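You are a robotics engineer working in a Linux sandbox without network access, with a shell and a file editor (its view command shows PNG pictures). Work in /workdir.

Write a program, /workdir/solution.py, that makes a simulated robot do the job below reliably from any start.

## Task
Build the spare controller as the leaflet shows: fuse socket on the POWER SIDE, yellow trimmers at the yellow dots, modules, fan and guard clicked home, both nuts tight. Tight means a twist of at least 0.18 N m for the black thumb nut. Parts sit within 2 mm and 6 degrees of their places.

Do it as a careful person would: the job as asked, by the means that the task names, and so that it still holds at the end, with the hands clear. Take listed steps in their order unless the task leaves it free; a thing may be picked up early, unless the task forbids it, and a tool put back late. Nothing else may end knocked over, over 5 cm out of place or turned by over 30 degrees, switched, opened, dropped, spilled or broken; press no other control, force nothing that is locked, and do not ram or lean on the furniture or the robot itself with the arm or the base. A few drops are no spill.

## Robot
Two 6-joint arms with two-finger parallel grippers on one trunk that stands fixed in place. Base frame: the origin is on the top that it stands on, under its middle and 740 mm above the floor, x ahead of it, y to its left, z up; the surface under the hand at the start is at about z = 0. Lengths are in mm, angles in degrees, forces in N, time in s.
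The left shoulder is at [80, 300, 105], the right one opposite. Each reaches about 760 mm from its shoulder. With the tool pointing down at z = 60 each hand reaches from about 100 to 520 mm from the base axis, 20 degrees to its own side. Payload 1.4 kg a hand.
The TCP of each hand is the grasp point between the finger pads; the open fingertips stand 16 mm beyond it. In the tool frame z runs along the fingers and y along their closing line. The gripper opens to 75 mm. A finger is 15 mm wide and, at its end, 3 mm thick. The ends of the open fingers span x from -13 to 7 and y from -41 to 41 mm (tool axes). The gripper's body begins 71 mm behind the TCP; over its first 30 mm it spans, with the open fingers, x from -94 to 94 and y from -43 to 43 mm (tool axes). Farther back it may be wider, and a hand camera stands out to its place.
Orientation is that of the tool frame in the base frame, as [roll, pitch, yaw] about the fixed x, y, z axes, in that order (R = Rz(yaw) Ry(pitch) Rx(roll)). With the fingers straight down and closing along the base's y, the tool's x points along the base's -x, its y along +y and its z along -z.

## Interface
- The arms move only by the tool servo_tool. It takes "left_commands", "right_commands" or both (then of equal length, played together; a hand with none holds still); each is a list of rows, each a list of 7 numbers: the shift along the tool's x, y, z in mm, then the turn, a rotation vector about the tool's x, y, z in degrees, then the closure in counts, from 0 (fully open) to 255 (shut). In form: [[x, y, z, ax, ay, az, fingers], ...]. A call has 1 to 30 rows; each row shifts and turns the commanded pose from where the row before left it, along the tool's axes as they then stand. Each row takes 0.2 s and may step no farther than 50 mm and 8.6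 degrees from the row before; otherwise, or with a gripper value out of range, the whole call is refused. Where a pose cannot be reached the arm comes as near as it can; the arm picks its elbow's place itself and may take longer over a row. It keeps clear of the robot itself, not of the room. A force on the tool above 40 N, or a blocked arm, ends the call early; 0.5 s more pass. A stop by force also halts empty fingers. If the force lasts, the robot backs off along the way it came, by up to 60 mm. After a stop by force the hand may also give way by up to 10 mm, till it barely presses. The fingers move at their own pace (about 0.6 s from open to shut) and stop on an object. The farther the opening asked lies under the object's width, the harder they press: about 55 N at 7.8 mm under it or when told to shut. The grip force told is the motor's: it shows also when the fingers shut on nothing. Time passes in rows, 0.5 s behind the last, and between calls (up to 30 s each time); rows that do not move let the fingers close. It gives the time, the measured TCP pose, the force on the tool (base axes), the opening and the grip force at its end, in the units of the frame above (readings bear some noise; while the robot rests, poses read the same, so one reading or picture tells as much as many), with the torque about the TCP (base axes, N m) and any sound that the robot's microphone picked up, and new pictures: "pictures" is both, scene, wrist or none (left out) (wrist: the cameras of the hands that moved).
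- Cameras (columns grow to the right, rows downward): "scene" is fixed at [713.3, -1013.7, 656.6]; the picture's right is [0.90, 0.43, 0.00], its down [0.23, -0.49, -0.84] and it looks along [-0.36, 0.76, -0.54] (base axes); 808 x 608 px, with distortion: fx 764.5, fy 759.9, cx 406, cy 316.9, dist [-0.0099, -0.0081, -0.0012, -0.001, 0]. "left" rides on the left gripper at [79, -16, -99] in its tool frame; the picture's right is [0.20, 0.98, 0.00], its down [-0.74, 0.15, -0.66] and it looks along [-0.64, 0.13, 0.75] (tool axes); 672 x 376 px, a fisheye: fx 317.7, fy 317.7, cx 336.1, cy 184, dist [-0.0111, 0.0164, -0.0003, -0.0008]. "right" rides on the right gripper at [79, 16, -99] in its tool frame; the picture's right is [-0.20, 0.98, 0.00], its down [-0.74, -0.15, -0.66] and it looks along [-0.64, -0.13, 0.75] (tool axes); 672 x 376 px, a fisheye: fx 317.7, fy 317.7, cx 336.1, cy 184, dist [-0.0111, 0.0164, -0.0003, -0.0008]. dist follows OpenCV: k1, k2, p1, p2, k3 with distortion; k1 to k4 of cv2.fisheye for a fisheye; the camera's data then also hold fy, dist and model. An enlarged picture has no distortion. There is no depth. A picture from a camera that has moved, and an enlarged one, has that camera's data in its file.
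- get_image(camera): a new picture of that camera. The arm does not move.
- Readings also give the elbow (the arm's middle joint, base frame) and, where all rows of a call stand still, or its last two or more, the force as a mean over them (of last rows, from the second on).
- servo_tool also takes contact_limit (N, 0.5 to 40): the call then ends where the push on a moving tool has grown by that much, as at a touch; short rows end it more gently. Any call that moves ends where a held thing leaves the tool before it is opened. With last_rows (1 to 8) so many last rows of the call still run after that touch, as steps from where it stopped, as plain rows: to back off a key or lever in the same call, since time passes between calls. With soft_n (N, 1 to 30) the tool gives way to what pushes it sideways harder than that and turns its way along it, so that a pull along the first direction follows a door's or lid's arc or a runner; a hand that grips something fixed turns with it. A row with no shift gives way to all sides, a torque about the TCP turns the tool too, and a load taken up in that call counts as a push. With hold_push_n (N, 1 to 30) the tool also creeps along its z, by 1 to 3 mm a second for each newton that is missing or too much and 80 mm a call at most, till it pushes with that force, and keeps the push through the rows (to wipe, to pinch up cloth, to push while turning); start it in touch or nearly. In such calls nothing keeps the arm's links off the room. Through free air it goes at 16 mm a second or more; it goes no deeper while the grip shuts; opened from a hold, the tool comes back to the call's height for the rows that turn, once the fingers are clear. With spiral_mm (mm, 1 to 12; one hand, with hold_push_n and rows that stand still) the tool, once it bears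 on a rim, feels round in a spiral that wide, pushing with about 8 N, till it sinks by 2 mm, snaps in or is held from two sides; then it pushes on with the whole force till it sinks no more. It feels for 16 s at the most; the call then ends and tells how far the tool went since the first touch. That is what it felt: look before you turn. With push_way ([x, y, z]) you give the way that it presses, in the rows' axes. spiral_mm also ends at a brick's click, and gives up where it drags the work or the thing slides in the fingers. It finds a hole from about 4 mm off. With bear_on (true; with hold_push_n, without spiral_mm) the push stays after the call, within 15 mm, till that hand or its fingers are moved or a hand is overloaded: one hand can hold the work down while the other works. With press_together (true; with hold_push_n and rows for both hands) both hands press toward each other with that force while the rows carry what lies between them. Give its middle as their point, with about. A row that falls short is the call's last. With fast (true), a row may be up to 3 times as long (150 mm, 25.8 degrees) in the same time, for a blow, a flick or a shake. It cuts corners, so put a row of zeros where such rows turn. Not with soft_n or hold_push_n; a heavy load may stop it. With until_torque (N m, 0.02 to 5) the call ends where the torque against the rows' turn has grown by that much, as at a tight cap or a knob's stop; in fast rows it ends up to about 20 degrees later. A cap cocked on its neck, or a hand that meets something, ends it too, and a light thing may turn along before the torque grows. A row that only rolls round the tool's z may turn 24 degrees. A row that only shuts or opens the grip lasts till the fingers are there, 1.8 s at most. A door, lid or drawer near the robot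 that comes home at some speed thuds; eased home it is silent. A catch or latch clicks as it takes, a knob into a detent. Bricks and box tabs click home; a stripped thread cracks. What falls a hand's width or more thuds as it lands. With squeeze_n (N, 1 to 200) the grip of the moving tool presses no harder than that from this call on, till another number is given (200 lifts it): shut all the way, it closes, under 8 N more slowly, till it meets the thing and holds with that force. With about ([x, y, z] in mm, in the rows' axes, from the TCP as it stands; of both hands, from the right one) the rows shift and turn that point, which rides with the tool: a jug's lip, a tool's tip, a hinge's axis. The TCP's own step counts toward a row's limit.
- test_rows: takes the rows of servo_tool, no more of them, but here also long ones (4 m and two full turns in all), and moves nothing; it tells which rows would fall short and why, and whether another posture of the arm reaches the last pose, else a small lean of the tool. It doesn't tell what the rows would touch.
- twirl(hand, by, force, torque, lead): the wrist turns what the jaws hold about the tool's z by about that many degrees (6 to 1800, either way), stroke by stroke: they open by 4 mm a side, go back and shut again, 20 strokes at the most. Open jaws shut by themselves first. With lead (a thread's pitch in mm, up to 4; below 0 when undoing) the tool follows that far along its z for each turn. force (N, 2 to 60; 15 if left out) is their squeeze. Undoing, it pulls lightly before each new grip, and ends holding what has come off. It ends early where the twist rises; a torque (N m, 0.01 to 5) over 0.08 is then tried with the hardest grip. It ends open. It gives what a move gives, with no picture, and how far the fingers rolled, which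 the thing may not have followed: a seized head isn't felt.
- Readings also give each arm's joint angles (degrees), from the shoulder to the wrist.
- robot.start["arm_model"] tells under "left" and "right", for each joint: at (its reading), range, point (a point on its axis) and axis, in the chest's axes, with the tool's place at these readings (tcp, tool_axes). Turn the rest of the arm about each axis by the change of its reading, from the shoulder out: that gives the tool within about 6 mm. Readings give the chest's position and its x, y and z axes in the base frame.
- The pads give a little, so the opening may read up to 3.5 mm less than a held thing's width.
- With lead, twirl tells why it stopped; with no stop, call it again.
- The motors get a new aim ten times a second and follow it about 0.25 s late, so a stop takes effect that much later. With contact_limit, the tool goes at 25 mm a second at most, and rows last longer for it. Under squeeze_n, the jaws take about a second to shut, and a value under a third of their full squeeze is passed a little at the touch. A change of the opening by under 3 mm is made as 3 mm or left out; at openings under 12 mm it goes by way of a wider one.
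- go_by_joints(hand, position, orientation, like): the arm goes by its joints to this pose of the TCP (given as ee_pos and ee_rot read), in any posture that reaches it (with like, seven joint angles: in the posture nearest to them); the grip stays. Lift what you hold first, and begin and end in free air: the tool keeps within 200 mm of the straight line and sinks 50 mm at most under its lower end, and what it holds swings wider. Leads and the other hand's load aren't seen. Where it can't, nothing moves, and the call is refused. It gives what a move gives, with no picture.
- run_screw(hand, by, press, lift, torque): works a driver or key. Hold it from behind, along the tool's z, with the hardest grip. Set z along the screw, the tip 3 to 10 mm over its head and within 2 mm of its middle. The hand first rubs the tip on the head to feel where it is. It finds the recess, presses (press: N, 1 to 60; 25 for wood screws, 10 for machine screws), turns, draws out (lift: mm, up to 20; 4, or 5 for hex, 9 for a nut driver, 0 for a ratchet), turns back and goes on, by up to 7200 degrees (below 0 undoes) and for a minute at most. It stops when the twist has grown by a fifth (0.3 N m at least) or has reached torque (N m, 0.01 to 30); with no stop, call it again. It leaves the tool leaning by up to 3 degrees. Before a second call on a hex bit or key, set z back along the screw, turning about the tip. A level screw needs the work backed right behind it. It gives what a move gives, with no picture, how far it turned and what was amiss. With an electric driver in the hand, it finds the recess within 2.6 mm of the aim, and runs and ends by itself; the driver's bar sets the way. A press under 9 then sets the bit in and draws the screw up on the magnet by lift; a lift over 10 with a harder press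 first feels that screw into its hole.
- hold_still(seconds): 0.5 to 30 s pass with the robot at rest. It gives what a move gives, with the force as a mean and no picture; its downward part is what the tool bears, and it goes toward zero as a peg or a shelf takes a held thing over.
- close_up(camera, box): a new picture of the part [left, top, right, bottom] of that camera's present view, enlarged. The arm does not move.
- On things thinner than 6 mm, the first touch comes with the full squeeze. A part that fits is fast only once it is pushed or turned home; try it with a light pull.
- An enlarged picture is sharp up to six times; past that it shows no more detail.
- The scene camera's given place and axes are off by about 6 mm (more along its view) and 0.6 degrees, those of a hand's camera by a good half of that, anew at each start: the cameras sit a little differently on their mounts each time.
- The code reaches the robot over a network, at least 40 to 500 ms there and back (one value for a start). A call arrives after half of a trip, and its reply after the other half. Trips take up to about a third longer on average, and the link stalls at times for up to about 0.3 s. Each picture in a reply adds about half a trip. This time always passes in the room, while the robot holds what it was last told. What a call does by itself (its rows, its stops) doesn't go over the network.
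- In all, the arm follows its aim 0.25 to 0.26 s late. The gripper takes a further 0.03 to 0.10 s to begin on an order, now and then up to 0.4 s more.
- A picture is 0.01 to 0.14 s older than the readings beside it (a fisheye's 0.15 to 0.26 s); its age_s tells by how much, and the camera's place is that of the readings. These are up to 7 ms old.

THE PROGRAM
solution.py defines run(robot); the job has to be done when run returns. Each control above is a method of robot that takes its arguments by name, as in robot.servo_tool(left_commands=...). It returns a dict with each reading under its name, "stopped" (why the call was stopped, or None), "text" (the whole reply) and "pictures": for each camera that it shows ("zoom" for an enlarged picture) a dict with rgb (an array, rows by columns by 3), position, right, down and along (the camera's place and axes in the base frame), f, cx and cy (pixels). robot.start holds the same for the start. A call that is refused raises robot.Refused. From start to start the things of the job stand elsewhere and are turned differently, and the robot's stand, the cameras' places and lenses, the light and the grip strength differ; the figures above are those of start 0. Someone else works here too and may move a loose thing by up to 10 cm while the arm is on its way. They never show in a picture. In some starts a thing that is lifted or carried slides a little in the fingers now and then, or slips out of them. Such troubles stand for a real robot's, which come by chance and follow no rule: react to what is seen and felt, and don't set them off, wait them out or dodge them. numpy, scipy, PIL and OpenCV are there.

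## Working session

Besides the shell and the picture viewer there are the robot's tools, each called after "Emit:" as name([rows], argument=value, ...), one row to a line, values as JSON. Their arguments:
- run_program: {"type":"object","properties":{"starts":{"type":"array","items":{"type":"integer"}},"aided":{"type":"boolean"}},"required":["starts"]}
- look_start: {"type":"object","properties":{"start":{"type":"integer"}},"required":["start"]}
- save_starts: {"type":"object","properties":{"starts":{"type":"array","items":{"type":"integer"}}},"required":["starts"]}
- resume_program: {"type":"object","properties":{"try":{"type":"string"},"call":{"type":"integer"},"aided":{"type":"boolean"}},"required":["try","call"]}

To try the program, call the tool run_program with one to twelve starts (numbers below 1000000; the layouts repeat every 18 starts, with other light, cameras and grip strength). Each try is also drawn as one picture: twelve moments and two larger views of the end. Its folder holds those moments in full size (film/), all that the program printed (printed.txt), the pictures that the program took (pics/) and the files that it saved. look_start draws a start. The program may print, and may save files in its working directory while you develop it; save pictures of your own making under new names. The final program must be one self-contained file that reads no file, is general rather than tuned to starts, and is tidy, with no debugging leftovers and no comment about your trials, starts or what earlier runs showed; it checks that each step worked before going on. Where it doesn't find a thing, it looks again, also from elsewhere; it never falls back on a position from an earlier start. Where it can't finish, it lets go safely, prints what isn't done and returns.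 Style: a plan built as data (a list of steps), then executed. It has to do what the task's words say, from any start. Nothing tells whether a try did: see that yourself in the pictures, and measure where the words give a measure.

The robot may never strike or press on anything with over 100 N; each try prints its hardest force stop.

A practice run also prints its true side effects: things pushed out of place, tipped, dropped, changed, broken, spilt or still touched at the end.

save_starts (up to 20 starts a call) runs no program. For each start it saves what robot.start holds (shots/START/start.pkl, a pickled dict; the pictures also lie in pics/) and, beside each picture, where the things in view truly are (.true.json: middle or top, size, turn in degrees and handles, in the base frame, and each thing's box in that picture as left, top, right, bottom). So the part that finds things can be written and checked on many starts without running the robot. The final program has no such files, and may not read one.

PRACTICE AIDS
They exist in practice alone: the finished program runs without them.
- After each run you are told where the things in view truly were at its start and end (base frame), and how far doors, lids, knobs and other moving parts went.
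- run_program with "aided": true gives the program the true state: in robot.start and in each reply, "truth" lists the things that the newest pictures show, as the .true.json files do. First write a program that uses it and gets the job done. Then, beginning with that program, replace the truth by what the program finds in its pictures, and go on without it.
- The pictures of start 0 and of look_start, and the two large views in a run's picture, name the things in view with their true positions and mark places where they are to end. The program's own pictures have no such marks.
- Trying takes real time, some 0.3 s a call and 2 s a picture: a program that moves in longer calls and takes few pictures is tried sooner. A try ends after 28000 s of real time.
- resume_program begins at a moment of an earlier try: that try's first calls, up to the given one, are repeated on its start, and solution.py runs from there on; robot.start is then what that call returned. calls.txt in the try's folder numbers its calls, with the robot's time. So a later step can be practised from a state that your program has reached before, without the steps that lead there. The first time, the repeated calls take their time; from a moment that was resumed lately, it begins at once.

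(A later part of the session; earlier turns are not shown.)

```bash
cd /workdir; grep -v -E ' lag |spot ' runs/054_start142/log.txt | awk '/^833 /{f=1} f' | head -64 | cut -c1-170; cd runs/054_start142/v; python /workdir/tmp/mm.py /workdir/tmp/a.png 4 x0.62 0704_*.jpg 0769_*.jpg 0772_*.jpg 0781_*.jpg 0791_*.jpg 0794_*.jpg 0803_*.jpg 0819_*.jpg; sed -n 52,62p /workdir/src/c_parts.py
```

```text
833 sight guard 0.69x0.89/0.94 [ 0.15 -0.2  -0.04 -0.07  0.01 -0.14]
834 sight hood 0.98x0.97/0.37 [-0.69 -0.11  0.43  0.15  0.2   0.76]
834 CHECK guard  [ 0.42 -0.27 -0.77 -0.09  0.05 -0.4 ]
837 sight hood 0.98x0.97/0.34 [-1.29 -0.63  0.48  0.14  0.34  0.7 ]
841 poked  [-0.37  0.65 -2.19  1.63 -1.75 -0.1  18.    0.4  -1.3  15.7 ]
842 poked  [-0.6  0.6 -3.   2.5 -2.8 -0.2 24.   0.  -3.3 22.7]
843 poked  [-2.5  0.  -7.4  2.9 -3.  -0.2 30.  -0.8 -3.6 27.6]
844    >  servo_tool stopped in row 8 (right hand): the force on the tool passed its limit at 41 N (the readings are from after the stop); the commanded pose is now the m
844 rammed  [-9.3 -0.4 -1.2  5.4 -2.5 -0.5 30.  -1.3 -1.4  4.6]
847 sight guard 0.70x0.89/0.93 [-0.74 -0.09  0.02  0.01 -0.04  0.02]
848 sight hood 0.96x0.98/0.37 [-1.02 -0.02  0.42  0.15  0.17  0.78]
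848 CHECK guard  [ 0.02 -0.18 -0.88 -0.09  0.04 -0.4 ]
851 sight hood 0.99x0.98/0.34 [-1.43 -0.61  0.62  0.15  0.37  0.69]
855 poked  [ 0.72  0.13 -2.34  1.37 -1.68  0.02 18.    1.1  -1.3  16.1 ]
856 poked  [ 0.4  0.1 -3.3  2.2 -2.8  0.  24.  -0.7 -2.8 22. ]
857 poked  [-1.1 -0.5 -7.   2.8 -2.9  0.  30.  -0.5 -4.5 27.7]
858    >  servo_tool stopped in row 8 (right hand): the force on the tool passed its limit at 41 N (the readings are from after the stop); the commanded pose is now the m
858 rammed  [-7.6  0.3 -1.4  5.5 -2.5 -0.2 30.  -1.4 -0.9  3.4]
860 TROUBLE guard  the guard does not click home @ persist>fit>click
867 survey  [ 386.8 -177.1   68.8]
867 route guard right  [   1.6    4.    56.     4.4  385.4 -177.8   56.5]
870 sight guard 0.70x0.43/0.12 [ 0.39  1.89  0.66 -0.76 -0.39  0.19]
873 at grip  [ 1.35 -0.28  0.87  0.1   0.13 -0.08  3.52 -0.05]
875 shut  [56.1 56.  -1.   0.7  1.   0.3 -0.  -0.1]
877 hold guard 0.79x0.71/0.97 [ -0.6  -0.5 -11.6   2.   -0.1   1.   56.1]
877 set down  [ 329.8 -280.5    0.     0.     3.4    7.8   20.     1. ]
878    >  servo_tool stopped in row 14 (right hand): the force on the tool passed its limit at 40 N (the readings are from after the stop); the commanded pose is now the 
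878 TROUBLE guard  the right arm was stopped: stopped in row 14 (right hand): the force on the tool passed its limit at 40 N (the readings are from after the stop); the c
881 set down  [ 329.8 -280.5    0.     0.     3.4    7.8   20.     1. ]
884 hold guard 0.66x0.69/0.98 [-3.7  0.1 -0.5 -3.   7.6 -0.8 56.6]
885    >  servo_tool stopped in row 3 (right hand): the force on the tool changed by as much as was asked; the commanded pose now lies on the row's line, as far along as 
885 touch  [ 8.  10.3  5.7 64.7  9.4  1.1  1.7  0.4  0.2  1. ]
891 survey  [ 340.  -274.9   69.3]
891 route guard right  [   2.1    8.    56.    11.9  335.8 -273.6   67.7]
894 sight guard 0.76x0.92/1.00 [-0.4  -0.19  0.81  0.02  0.98  0.08]
897 at grip  [-0.56  0.14 -0.01  0.02 -0.19  0.09 11.31  0.01]
898 shut  [55.2 56.  -1.   0.1  0.5  0.1 -0.1  0.1]
900 hold guard 0.64x0.86/0.96 [-0.4 -0.2  0.1 -0.   0.2 -0.  55.2]
900 CHECKPOINT guard held  [wall 3385 cpu 604 mem 358] t=2004
903 hold guard 0.61x0.90/0.96 [ 0.1  0.2  0.3 -0.1 -0.2 -0.  55.2]
904 mend hood 0.56x0.25/0.34 0.30x0.22/0.39 [-0.84 -9.14 -9.02 -5.11 -3.78 -1.28]
904 sight hood 0.56x0.25/0.34 [-0.84 -9.14 -9.02 -5.11 -3.78 -1.28]
904 TROUBLE guard  the hood is not where it was @ persist>fit>offer>enter>look_again>sight
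907 set down  [ 234.9 -181.7    0.     0.     0.2    1.2    0.     1. ]
910 hold guard 0.79x0.80/0.97 [ 0.4 -0.6  6.5  0.2 -5.2 -0.1 54.9]
911 touch  [ 8.    0.47  0.   -6.27 -0.22 -0.15  0.01 -0.9   0.2   4.  ]
912    >  servo_tool stopped in row 4 (right hand): the force on the tool changed by as much as was asked; the commanded pose now lies on the row's line, as far along as 
912 touch  [16.    0.08 -1.2  -5.97 -0.47  0.01  0.08  1.1   0.3   1.5 ]
918 survey  [ 235.  -183.1    5.1]
918 route guard right  [   1.2    4.    56.     3.   234.1 -184.6    4.8]
921 sight guard 0.72x0.91/1.00 [-0.66 -0.44 -6.78  0.17  0.39 -0.09]
923 at grip  [ 0.05  0.08 -5.6   0.   -0.29 -0.37  2.37 -0.04]
925 shut  [54.9 56.  -0.2 -0.2 -5.5 -0.  -0.2 -0.2]
927 hold guard 0.69x0.81/0.97 [-0.4  0.3  0.3  0.2  0.1  0.2 54.9]
927 CHECKPOINT guard held  [wall 3578 cpu 647 mem 358] t=2089
930 hold guard 0.60x0.88/0.97 [ 0.5 -0.7 -0.4 -0.4  0.2 -0.2 54.9]
931 mend hood 0.51x0.28/0.30 0.28x0.23/0.35 [-3.14 -8.31 -0.79  0.43  0.12  0.03]
931 sight hood 0.51x0.28/0.30 [-3.14 -8.31 -0.79  0.43  0.12  0.03]
931 TROUBLE guard  the hood is not where it was @ persist>fit>offer>enter>look_again>sight
934 set down  [ 233.5 -218.6    0.     0.     3.1    1.1    0.     1. ]
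937 hold guard 0.75x0.80/0.97 [-0.3  0.5  0.2  0.3 -0.2  0.1 54.7]
938 touch  [ 8.    3.62  0.95 -5.07 -0.06 -0.6  -0.08 -0.2  -0.2   2.9 ]
939    >  servo_tool stopped in row 3 (right hand): the force on the tool changed by as much as was asked; the commanded pose now lies on the row's line, as far along as 
939 touch  [16.    5.92  0.86 -5.55 -0.01 -1.16 -0.06  0.    0.    1.6 ]
FAN = Shape([
    prism([(-22, -25), (22, -25), (25, -22), (25, 22), (22, 25), (-22, 25), (-25, 22), (-25, -22)],
          (0, 19.2), "black"), dot(0, 0, 9.2, 19.2, "white", 16)])
GUARD = Shape([
    box(span(28), span(28), (0, 9.5), "white"),
    *[box(span(4.37, 11.22 * x), span(4.37, 11.22 * y), (9.45, 9.52), "any")
      for x, y in itertools.product((-1.5, -0.5, 0.5, 1.5), repeat=2)]])
LOBE = np.array([(10.82, -4.48), (13.2, -1), (13.2, 1), (10.82, 4.48)])
NUT = Shape([
    *[shifted(spin(z=turn), prism(np.r_[LOBE, -LOBE], (3.9, 14.8), "black")) for turn in np.arange(22.5, 180, 45)],
    rod(0, 0, 8.2, (0, 3.9), "black"), dot(0, 0, 4.3, 14.8, "metal"), dot(0, 0, 2.8, 14.83, "any")])
```

View /workdir/tmp/a.png

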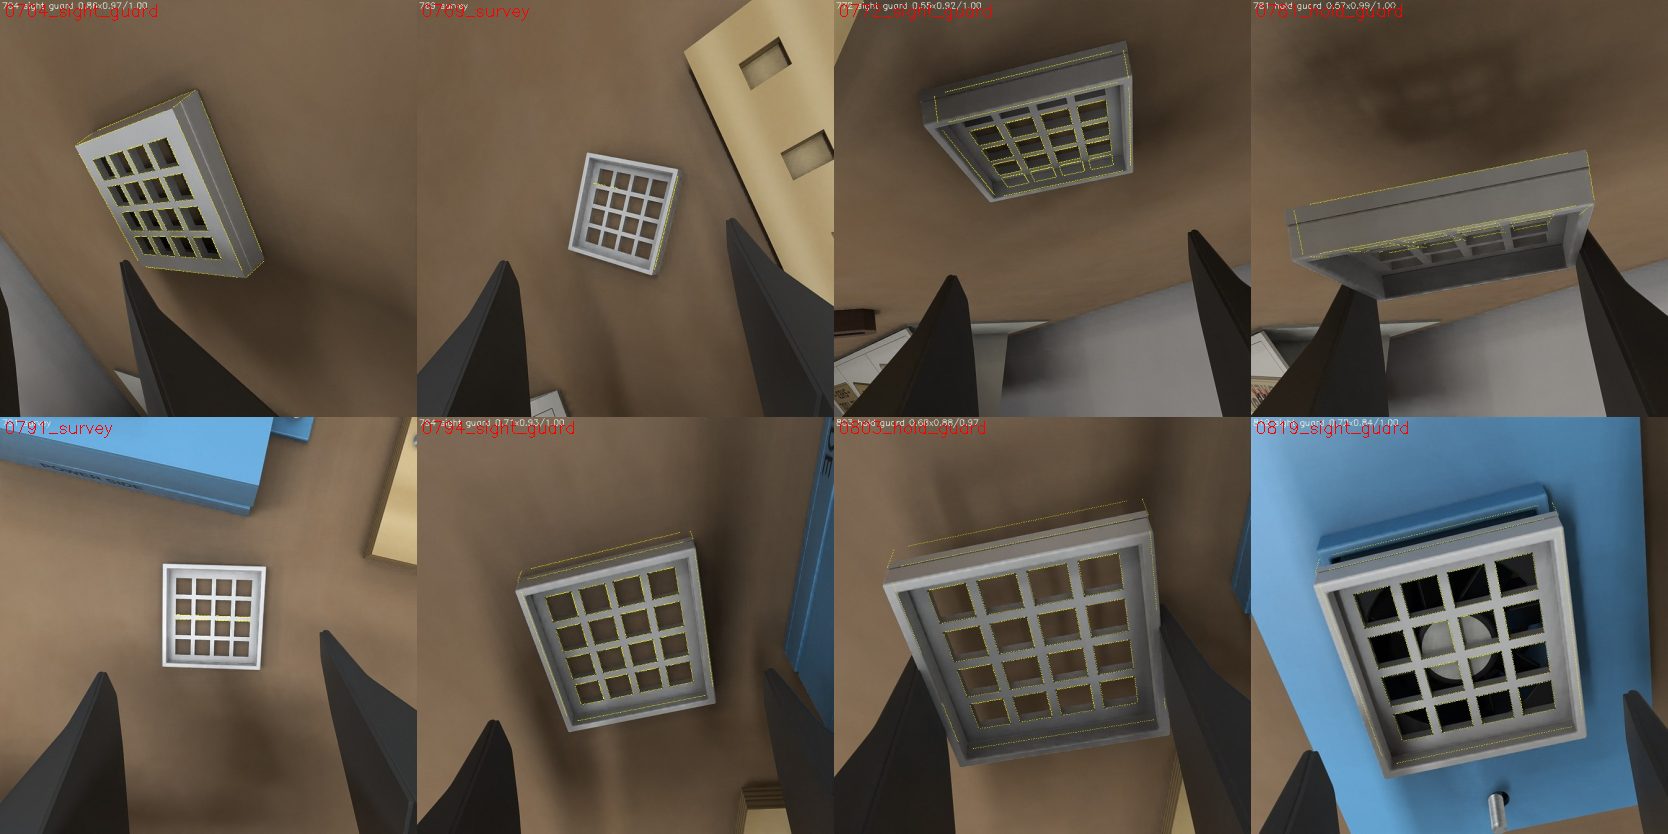

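```bash
cd /workdir; ls; wc -l src/*.py
```

```text
dev
pics
runs
shots
solution.py
src
start0
tmp
    85 src/a_head.py
   148 src/b_shape.py
   151 src/c_parts.py
   411 src/d_view.py
   281 src/e_arm.py
   193 src/f_bench.py
    32 src/g_calibration.py
   280 src/h_plan.py
    88 src/i_move.py
   218 src/j_look.py
   146 src/k_handle.py
   237 src/l_fit.py
   154 src/m_job.py
  2424 total
```

```bash
cd /workdir; cat src/c_parts.py
```

```text
# ---------------------------------------------------------------- the kit

STUD_X, STUD_TOP, RIM, POST_TOP, BOARD_TOP, SOCKET_TOP, HOOD_TOP = 68, 66, 15.5, 9.6, 1.6, 8.2, 34.7
DRIVER_SOCKETS = [(26 * column, 27) for column in range(-2, 3)]
RADIO_SOCKET, TERMINAL_SOCKET, FUSE_SOCKET = (46, -32), (0, -35), (-46, -33)


def socket(middle, half_x, half_y, paint="black"):
    return walls(span(half_x + 2.64, middle[0]), span(half_y + 2.62, middle[1]), 2.23,
                 (BOARD_TOP, SOCKET_TOP), paint)


def both(x):
    return -x, x


BASE = Shape([
    box(span(83), span(53), (0, 3), "blue"), *walls(span(83), span(53), 3, (0, RIM), "blue"),
    box(span(105), span(12), (0, 3.2), "blue"),
    *[rod(x, y, 5, (3, POST_TOP), "blue") for x in (-70, 0, 70) for y in both(40)],
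    *[rod(x, 0, 4.6, (3, 6.2), "metal") for x in both(95)],
    *[rod(x, 0, 2.45, z, paint, 8) for x in both(STUD_X)
      for z, paint in (((3, 55), "any"), ((55, STUD_TOP), "metal"))]])
BOARD = Shape([
    box(span(78), span(48), (0, BOARD_TOP), "board"),
    *[wall for middle in DRIVER_SOCKETS for wall in socket(middle, 6, 8.5)],
    *socket(RADIO_SOCKET, 9, 6), *socket(TERMINAL_SOCKET, 10, 4, "green"), *socket(FUSE_SOCKET, 8, 2),
    *[dot(x, 10.9, 2.7, BOARD_TOP, "yellow", 8) for x, _ in DRIVER_SOCKETS],
    *[dot(x, 0, 3.2, BOARD_TOP, "any") for x in both(STUD_X)],
    box(span(7, 38), span(7, -7), (BOARD_TOP, 2.8), "black"),
    *[rod(x, -8, 3.5, z, paint) for x in (-34, -46)
      for z, paint in (((BOARD_TOP, 9.4), "black"), ((9.4, 9.6), "metal"))],
    box(span(15), span(6.9, -8), (BOARD_TOP, 3.6), "metal"),
    *[box(span(0.78, x), span(6.9, -8), (BOARD_TOP, 19.4), "metal") for x in np.linspace(-14.25, 14.25, 7)]])
DRIVER = Shape([
    box(span(6.1), span(8.5), (0, 9), "black", 0.6), box(span(8.1), span(11.05), (9, 11), "purple", 0.2),
    box(span(6.95), span(7.08, 3), (11, 14), "metal"),
    *[box(span(0.75, x), span(7.08, 3), (11, 24.1), "metal") for x in np.linspace(-6.2, 6.2, 5)],
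    box(span(3.55), span(2.6, -8), (11, 14.9), "yellow", 0.5)])
RADIO = Shape([
    box(span(9), span(6), (0, 9), "black", 1.0), box(span(12.5), span(8), (9, 11.1), "navy", 0.3),
    box(span(9), span(6.2), (11.1, 20.1), "metal", 0.8)])
TERMINAL = Shape([
    box(span(10), span(4), (0, 7.7), "green", 1.0), box(span(11), span(6.5), (7.7, 21.7), "green", 1.0),
    *[rod(x, 0, 1.75, (21.7, 22.2), "any", 8) for x in (-7.5, -2.5, 2.5, 7.5)]])
FUSE = Shape([box(span(8), span(2.05), (0, 7.7), "red", 0.7), box(span(9.5), span(3.5), (7.7, 20.7), "red", 0.7)])
HOOD = Shape([
    box(span(83), span(53), (0, HOOD_TOP), "blue"), *walls(span(28.3), span(28.3), 2.9, (HOOD_TOP, 44.4), "blue"),
    dot(0, 0, 22, HOOD_TOP, "black", 24), *[dot(x, 0, 3.3, HOOD_TOP, "any") for x in both(STUD_X)]])
FAN = Shape([
    prism([(-22, -25), (22, -25), (25, -22), (25, 22), (22, 25), (-22, 25), (-25, 22), (-25, -22)],
          (0, 19.2), "black"), dot(0, 0, 9.2, 19.2, "white", 16)])
GUARD = Shape([
    box(span(28), span(28), (0, 9.5), "white"),
    *[box(span(4.37, 11.22 * x), span(4.37, 11.22 * y), (9.45, 9.52), "any")
      for x, y in itertools.product((-1.5, -0.5, 0.5, 1.5), repeat=2)]])
LOBE = np.array([(10.82, -4.48), (13.2, -1), (13.2, 1), (10.82, 4.48)])
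NUT = Shape([
    *[shifted(spin(z=turn), prism(np.r_[LOBE, -LOBE], (3.9, 14.8), "black")) for turn in np.arange(22.5, 180, 45)],
    rod(0, 0, 8.2, (0, 3.9), "black"), dot(0, 0, 4.3, 14.8, "metal"), dot(0, 0, 2.8, 14.83, "any")])
TRAY, RAIL = (Shape([box(span(x), span(y), (0, 11.9), "any"), box(span(x), span(y), (11.9, 12), "wood")])
              for x, y in ((95, 55), (45, 6)))
LEAFLET = Shape([shifted(spin(x=63), box(span(210), (0, 297), (-2, 0), "paper"))])
# The room that the leaflet's stand and the wall behind it take up.
BACKDROP = Shape([box(span(210), (10 * step, 195), (0, 20 * step + 15), "other") for step in range(14)]
                 + [box(span(3000), (200, 600), (0, 1000), "other")])


@dataclass
class Pinch:
    """Where the fingers may close on a part: their axis, and the box that the fingertips keep to."""
    axis: int
    x: tuple
    y: tuple
    z: tuple
    final: bool = True      # whether the hand's camera sees enough to fit the part when it is held so


@dataclass(eq=False)
class Kind:
    """A kind of part. Its frame stands at the middle of its underside, as it is when fitted."""
    name: str
    shape: Shape
    key: str                # the paint by which it is spotted
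    symmetry: int = 1       # how often it looks the same in a full turn
    count: int = 1
    pinches: tuple = ()
    lying: tuple = ()       # how else than upright it may be laid down
    fallen: tuple = ()      # how else it may come to rest
    lean: int = 0           # how far from upright it may be let go, and still stand
    floor: float = None     # the height at which other things may lie in it or on it

    @property
    def rests(self):
        return [np.eye(4), *self.lying]

    @property
    def turns(self):
        return [spin(z=360 * step / self.symmetry) for step in range(self.symmetry)]

    def resting(self, attitude, point, level=0.0):
        """Its pose in this attitude, with its middle over a point and its foot on a level."""
        frame = placed(attitude, (0, 0, 0))
        middle, corners = carry(frame, self.shape.middle), carry(frame, self.shape.corners)
        return moved(frame, (*(point[:2] - middle[:2]), level - corners[:, 2].min()))

    def attitudes(self, step):
        """Every way in which it may rest, turned in such steps."""
        return [spin(z=yaw) @ rest for number, rest in enumerate([*self.rests, *self.fallen])
                for yaw in np.arange(0, 360 / (1 if number else self.symmetry), step)]

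    def apart(self, a, b):
        """The angle between two of its poses, as far as they can be told apart."""
        return min(norm(turn_of(inv(a) @ b @ turn)) for turn in self.turns)


def crosswise(half, stray, z):
    """The two pinches on a square part."""
    return Pinch(0, span(half), span(stray), z), Pinch(1, span(stray), span(half), z)


ON_FLANK, ON_END_OR_HEAD = (spin(x=90),), (spin(y=90), spin(x=180))
KINDS = {kind.name: kind for kind in [
    Kind("base", BASE, "blue", 2, floor=3),
    Kind("leaflet", LEAFLET, "paper"),
    Kind("tray", TRAY, "wood", 2, floor=8),
    Kind("rail", RAIL, "wood", 2, count=2),
    Kind("board", BOARD, "board", floor=BOARD_TOP, pinches=(
        Pinch(0, span(15), span(6, -8), (4.5, 19)), Pinch(1, span(6), span(6.9, -8), (4.5, 19), final=False))),
    Kind("driver", DRIVER, "purple", count=5, lying=(spin(y=94), spin(y=-94)),
         fallen=tuple(spin(x=angle) for angle in (94, -94, 125, 180)), lean=10, pinches=(
        Pinch(0, span(7), span(5.5, 3), (14, 24.5)), Pinch(1, span(4.5), span(7.1, 3), (18, 28.5)),
        Pinch(0, span(8.1), span(7), (4, 16), final=False), Pinch(1, span(5), span(11), (4, 16)),
        Pinch(2, span(4.5), span(5.5, 3), (0, 24.1)))),
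    Kind("radio", RADIO, "navy", 2, lying=ON_FLANK, fallen=ON_END_OR_HEAD, lean=8, pinches=(
        Pinch(0, span(9), span(4.5), (14.6, 25)), Pinch(1, span(5.5), span(6.2), (14.2, 24.5)),
        Pinch(0, span(12.5), span(5), (4, 16)), Pinch(1, span(8), span(8), (4, 16), final=False),
        Pinch(2, span(5.5), span(4.5), (0, 20.1)))),
    Kind("terminal block", TERMINAL, "green", 2, lying=ON_FLANK, fallen=ON_END_OR_HEAD, lean=6, pinches=(
        Pinch(0, span(11), span(4), (11, 20)), Pinch(1, span(5.5), span(6.5), (10.5, 20)),
        Pinch(2, span(5.5), span(4), (0, 22)))),
    Kind("fuse", FUSE, "red", 2, lying=ON_FLANK, fallen=ON_END_OR_HEAD, lean=6, pinches=(
        Pinch(0, span(9.5), span(2.3), (10.5, 19)), Pinch(1, span(5.5), span(3.5), (10, 19)),
        Pinch(2, span(5.5), span(2.3), (0, 20.7)))),
    Kind("hood", HOOD, "blue", 2, floor=HOOD_TOP, pinches=crosswise(28.3, 9, (36.5, 44))),
    Kind("fan", FAN, "black", 4, fallen=ON_FLANK, lean=15, pinches=crosswise(25, 9, (11.5, 19))),
    Kind("guard", GUARD, "white", 4, pinches=crosswise(28, 9, (2, 9.5))),
    Kind("nut", NUT, "black", 8, count=2, fallen=ON_FLANK, lean=9, pinches=crosswise(12.4, 6, (4, 14))),
]}
```

```bash
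cd /workdir; cat src/h_plan.py
```

```text
# ---------------------------------------------------------------- grips and routes

GRIP_STEP, LYING_LEAN = 3, 18
WRIST = rod(-44, 0, 55, (-260, -160), "other", 8)
GAP, TIGHT_GAP, WIDE_GAP = 4.0, 1.6, 7.0    # between an open finger and the part: as a rule, at least, and at best
# Ways to take a part, the cheapest first: cost, skew of the fingers, their slide off its middle, and gap.
MAKESHIFTS = sorted([(0.0, 0, 0, GAP)] + [(0.6 + skew / 25 + abs(slide) / 7, skew, slide, TIGHT_GAP + 0.24 * skew)
                                          for skew in (0, 9, 18, 30) for slide in (0, -3.5, 3.5)])


@cache
def hand_skin(side, opening):
    """Points on the hand, their normals, and the height by which each has to clear things."""
    near = Shape([solid for solid in fingers(opening) if solid.top[0, 2] > 0])
    far = Shape([solid for solid in fingers(opening) if solid.top[0, 2] < 0] + hand_body(side) + [WRIST])
    points, normals = map(np.concatenate, zip(near.skin(3), far.skin(7)))
    return points, normals, 0.7 + 0.02 * norm(points - (0, 0, 16), axis=1)


@cache
def crate(kind, margin):
    """Points on the box round a part, and their normals."""
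    corners = kind.shape.corners
    return Shape([box(*zip(corners.min(0) - margin, corners.max(0) + margin), "any")]).skin(6)


@dataclass
class Grip:
    """The tool's pose in a part's frame, and the part's width between the fingers."""
    pose: np.ndarray
    width: float
    clean: bool             # whether the fingers meet the part nowhere but on the pinch
    final: bool


@cache
def grips_on(kind):
    """For each pinch and either way round, a full circle of grips about the closing line."""
    grips = []
    for pinch, flip in itertools.product(kind.pinches, (1, -1)):
        window = np.array([pinch.x, pinch.y, pinch.z], float)
        middle, half, axis = window.mean(1), np.ptp(window, axis=1) / 2, np.eye(3)[pinch.axis]
        width = 2 * half[pinch.axis]
        skin = np.r_[hand_skin(1, round(width + 1, 1))[0], hand_skin(1, round(width + 2 * GAP))[0]]
        skin = skin[norm(skin, axis=1) < 2 * kind.shape.radius + 16]
        for angle in range(0, 360, GRIP_STEP):
            way = carry(spin(*axis * angle), np.roll(axis, 1))
            frame = np.eye(4)
            frame[:3, :3] = np.c_[np.cross(flip * axis, way), flip * axis, way]
            tip = middle + np.clip(2.5 * way, -1, 1) * (half - 5.25 * abs(frame[:3, 0]))
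            frame = placed(frame, tip) @ pose(-FINGER_TIP)
            points = carry(frame, skin)
            points = points[norm(points - kind.shape.middle, axis=1) < kind.shape.radius, None]
            inside = (points > kind.shape.bounds[:, 0]) & (points < kind.shape.bounds[:, 1])
            grips.append(Grip(frame, width, not inside.all(2).any(), pinch.final))
    return grips


def tilt_of(tools):
    return np.degrees(np.arccos(np.clip(-tools[..., 2, 2], -1, 1)))


@dataclass
class Room:
    """The room that one arm has for one part."""
    arm: Arm
    heights: np.ndarray

    def clearance(self, frames, points, normals, slack=0.0):
        """How far the points stay over everything, in each of these frames."""
        low = (normals @ frames[:, 2, :3].T).min(1) < -0.03
        points, slack = points[low], np.broadcast_to(slack, low.shape)[low]
        worlds = (carry(frames[first:first + 16], points) for first in range(0, len(frames), 16))
        return np.concatenate([(world[..., 2] - on_map(self.heights, world) - slack).min(1) for world in worlds])

    def unbarred(self, tools, width, gap):
        """Whether the fingertips, so far from a part of this width, meet nothing else as they shut."""
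        points = FINGER_TIP + np.outer(np.outer(both(1), width / 2 + np.linspace(1, gap, 5)), (0, 1, 0))
        return self.clearance(tools, points, np.tile(UP, (len(points), 1))) > 0

    def costs(self, tools, opening, headroom=0.0):
        """What it costs to come down to each of these tool poses; endless where the arm cannot."""
        leeway = self.arm.leeway(self.arm.solve(tools))
        if headroom:
            leeway = np.minimum(leeway, self.arm.leeway(self.arm.solve(moved(tools, headroom * UP))) + 2)
        costs, able = np.full(len(tools), np.inf), leeway > 3
        if able.any():
            clear = self.clearance(tools[able], *hand_skin(self.arm.side, round(opening)))
            cost = 0.02 * np.maximum(15 - leeway[able], 0) + 0.002 * tilt_of(tools[able])
            costs[able] = np.where(clear > 0, cost, np.inf)
        return costs

    def table(self, frames, grips, gap, headroom=0.0):
        """The costs of all grips on a part in each of these frames, which differ only in place and yaw."""
        costs = np.full((len(frames), len(grips)), np.inf)
        for number, grip in enumerate(grips):
            tool = frames[0] @ grip.pose
            if abs(tool[2, 1]) < 0.6 and tilt_of(tool) < 62:
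                costs[:, number] = self.costs(frames @ grip.pose, grip.width + 2 * gap, headroom)
                if gap > GAP:
                    costs[~self.unbarred(frames @ grip.pose, grip.width, gap), number] = np.inf
        return costs


@dataclass
class Goal:
    """Where a part is to go, and how it may be held on the way down to there."""
    poses: list
    headroom: float
    tilt: float

    def costs(self, room, grips, give=0.0):
        """For each of the poses and each grip."""
        costs = []
        for frame in self.poses:
            tilts = tilt_of(frame @ np.array([grip.pose for grip in grips]))
            cost = room.table(moved(frame, give * UP)[None], grips, TIGHT_GAP, self.headroom)[0]
            able = (tilts <= self.tilt + 2 * give) & [grip.final for grip in grips]
            costs.append(np.where(able, cost + 0.01 * tilts, np.inf))
        return np.array(costs)


@dataclass
class Pick:
    """How a part is to be taken hold of."""
    room: Room
    grip: Grip
    gap: float
    approach: np.ndarray    # the tool's pose in the part's frame before the fingers shut
    cost: float
    makeshift: bool


@dataclass
class Drag:
    """How a part is to be drawn along by a fingertip on its top."""
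    arm: Arm
    approach: np.ndarray
    shift: np.ndarray
    cost: float


def fingertip_on(point, attitudes):
    """Tool poses with the lowest edge of the shut fingers on a point."""
    edges = FINGER_TIP + (5.25, 2.8, 0) * np.clip(-3 * attitudes[..., 2, :3], -1, 1)
    tools = attitudes.copy()
    tools[..., :3, 3] = point - (attitudes[..., :3, :3] @ edges[..., None])[..., 0]
    return tools


def any_attitudes(random, count, tilt):
    """Tool attitudes that lean no farther than this."""
    first, lean, last = random.uniform(size=(3, count))
    return turning(2, 360 * first) @ turning(1, 180 - tilt * lean) @ turning(2, 360 * last)


def lean_cost(lean, most):
    return 0.5 * (lean / max(most, 1)) ** 2


def with_leans(costs, most):
    """A part that is let go with a lean needs only the room of the grip that is so much steeper."""
    circles, steps = costs.reshape(costs.shape[:2] + (-1, 360 // GRIP_STEP)), most // GRIP_STEP
    return np.min([np.roll(circles, step, -1) + lean_cost(step * GRIP_STEP, most)
                   for step in range(-steps, steps + 1)], 0).reshape(costs.shape)


class Route:
    """The cheapest chain of grips and stopovers that takes a thing to its goal."""

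    def __init__(self, bench, thing, goal, random, direct=True, stops=120):
        self.thing, self.kind, self.grips = thing, thing.kind, grips_on(thing.kind)
        self.goal, self.random = goal, random
        self.rooms = [Room(arm, bench.heights(arm, thing)) for arm in bench.arms]
        extras = np.where([grip.clean for grip in self.grips], 1.0, np.inf)
        extras = extras + [[0.7 * (not arm.calibrated)] for arm in bench.arms]
        self.stops, self.leans = zip(*(list(self.find_stops(bench, stops, bench.bare))
                                       or self.find_stops(bench, stops, bench.bare | ~bench.seen)))
        tables = [self.table(frames) for frames in self.stops]
        picks = np.concatenate(tables) + extras
        drops = np.concatenate([with_leans(table, lean) for table, lean in zip(tables, self.leans)])
        places = np.concatenate(self.stops)[:, :2, 3]
        detours = sum(norm(places - end[:2, 3], axis=1) for end in (thing.pose, goal.poses[0])) / 2000
        values = finals = np.array([goal.costs(room, self.grips).min(0) for room in self.rooms])
        for _ in range(4):
            self.worth = np.minimum((picks + values).min((1, 2)), np.inf if direct else 9) + detours
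            firsts = (drops + self.worth[:, None, None]).min(0)
            values = np.minimum(firsts, finals)
        self.values = (values if direct else firsts) + extras      # the cost from each arm and grip on

    def table(self, frames, grips=None, gap=GAP):
        return np.stack([room.table(frames, grips or self.grips, gap) for room in self.rooms], 1)

    def pick(self, whim, anyhow=False):
        """The best first grip, or None. A whim lets chance have a say; anyhow, one that leads nowhere will do."""
        thing, best, choice = self.thing, np.inf, None
        values = np.where([grip.clean for grip in self.grips], np.zeros((2, 1)), np.inf) if anyhow else self.values
        for run in (10, 360 // GRIP_STEP):
            values = values + whim * self.random.uniform(size=(2, len(self.grips) // run)).repeat(run, 1)
        for extra, skew, slide, gap in MAKESHIFTS:
            if values.min() + extra >= best:
                break
            frames = pose(thing.middle) @ turning(2, [-skew, skew]) @ pose(-thing.middle) @ thing.pose
            grips = [replace(grip, pose=moved(grip.pose, slide * np.cross(thing.pose[2, :3], grip.pose[:3, 1])))
                     for grip in self.grips]
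            totals = self.table(frames, grips, gap) + values + extra
            if totals.min() < best:
                frame, arm, number = np.unravel_index(totals.argmin(), totals.shape)
                approach = inv(thing.pose) @ frames[frame] @ grips[number].pose
                best = totals.min()
                choice = Pick(self.rooms[arm], grips[number], gap, approach, best, extra > 1)
                DEV("pick cost", data=best + 100 * skew + 1000 * (slide != 0), quiet=None)
        while choice and choice.gap < WIDE_GAP and (opening := choice.grip.width + 2 * choice.gap + 4) < FULL_OPENING:
            if choice.room.costs((thing.pose @ choice.approach)[None], opening + 3)[0] == np.inf:
                break
            choice.gap += 2
        return choice

    def drag(self, anyhow=False):
        """The best way to draw the part to where it can be taken hold of, or anyhow toward its goal; or None."""
        thing, count = self.thing, 150
        ways, lengths = turning(2, self.random.uniform(0, 360, count))[:, :3, 0], self.random.uniform(15, 130, count)
        frames = np.array([moved(thing.pose, shift) for shift in ways * lengths[:, None]])
        body = carry(thing.pose, self.random.permutation(crate(self.kind, -3)[0])[:200])
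        swept = body + np.linspace(4, lengths + 5, 24)[..., None, None] * ways[:, None]
        bumps = (on_map(np.minimum(*(room.heights for room in self.rooms)), swept) > thing.foot + 2).mean(2)
        costs = 20 * bumps.max(0) + lengths / 400
        if anyhow:
            costs += norm(frames[:, :2, 3] - self.goal.poses[0][:2, 3], axis=1) / 50
        else:
            costs += (self.table(frames) + self.values).min((1, 2))
        attitudes = any_attitudes(self.random, 1500, 62)
        for number in np.argsort(costs)[:min(12, np.isfinite(costs).sum())]:
            tools, shift = fingertip_on(thing.towing_point(ways[number]), attitudes), ways[number] * lengths[number]
            efforts = np.array([sum(room.costs(moved(tools, share * shift), 0) for share in (0, 0.5, 1))
                                + (not room.arm.calibrated) for room in self.rooms]) + 0.03 * tilt_of(tools)
            if efforts.min() < np.inf:
                arm, attitude = np.unravel_index(efforts.argmin(), efforts.shape)
                approach = inv(thing.pose) @ tools[attitude]
                return Drag(self.rooms[arm].arm, approach, shift, 0.5 + costs[number] + efforts.min())
        return None

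    def find_stops(self, bench, count, free):
        """For each rest of the part: poses on free bench, and with what lean it may be let go in them."""
        random = self.random
        taken = ~free | (np.minimum(*(room.heights for room in self.rooms)) > 0)
        space = cv2.distanceTransform(np.uint8(~taken), cv2.DIST_L2, 3)
        points = bench.one("base").middle[:2] + random.uniform(-420, 420, (60 * count, 2))
        size = np.ptp(self.kind.shape.corners, axis=0)
        roomy = np.min([norm(points - arm.foot[:2], axis=1) for arm in bench.arms], 0) > 190
        points = points[roomy & (on_map(space, points) > max(size[1] / 2 + 10, 30))][:10 * count]
        rests = [(np.eye(4), self.kind.lean)] + [(rest, LYING_LEAN) for rest in self.kind.lying]
        rests += [(rest, 0) for rest in self.kind.fallen if angle_between(rest[2, :3], self.thing.pose[2, :3]) < 40]
        for rest, lean in rests:
            frames = turning(2, random.uniform(0, 360, len(points))) @ self.kind.resting(rest, np.zeros(2))
            frames[:, :2, 3] += points
            frames = frames[~on_map(taken, carry(frames, crate(self.kind, 10)[0][::5])).any(1)]
            if len(frames):
                yield frames[random.permutation(len(frames))[:count]], lean

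    def stopover(self, pick):
        """The best pose in which to let go of the part as it is held."""
        hold, best, choice = pick.room.arm.hold, np.inf, None
        worths = np.split(self.worth, np.cumsum([len(frames) for frames in self.stops]))
        options = [(frames, worth, lean, lean_cost(lean, most))
                   for frames, worth, most in zip(self.stops, worths, self.leans)
                   for lean in sorted(range(-most - 2, most + 3), key=abs)]
        for drop, (frames, worth, lean, extra), turn in itertools.product((0, 2, 5, 10, 20), options, self.kind.turns):
            extra += drop / 3
            frames = frames @ turn @ inv(hold) @ spin(y=lean) @ hold
            frames[:, 2, 3] -= carry(frames[0], self.kind.shape.corners)[:, 2].min()
            tools = moved(frames @ inv(hold), drop * UP)
            if extra + 1 < best and tilt_of(tools[0]) < 65 and abs(tools[0, 2, 1]) < 0.3:
                costs = pick.room.costs(tools, pick.grip.width + 2 * GAP) + np.minimum(worth, 12) + extra
                if costs.min() < best:
                    best, choice = costs.min(), frames[costs.argmin()]
                    DEV("stopover", data=np.r_[lean, tilt_of(tools[0]), best, drop, choice[2, 2]], quiet=None)
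        return choice
```

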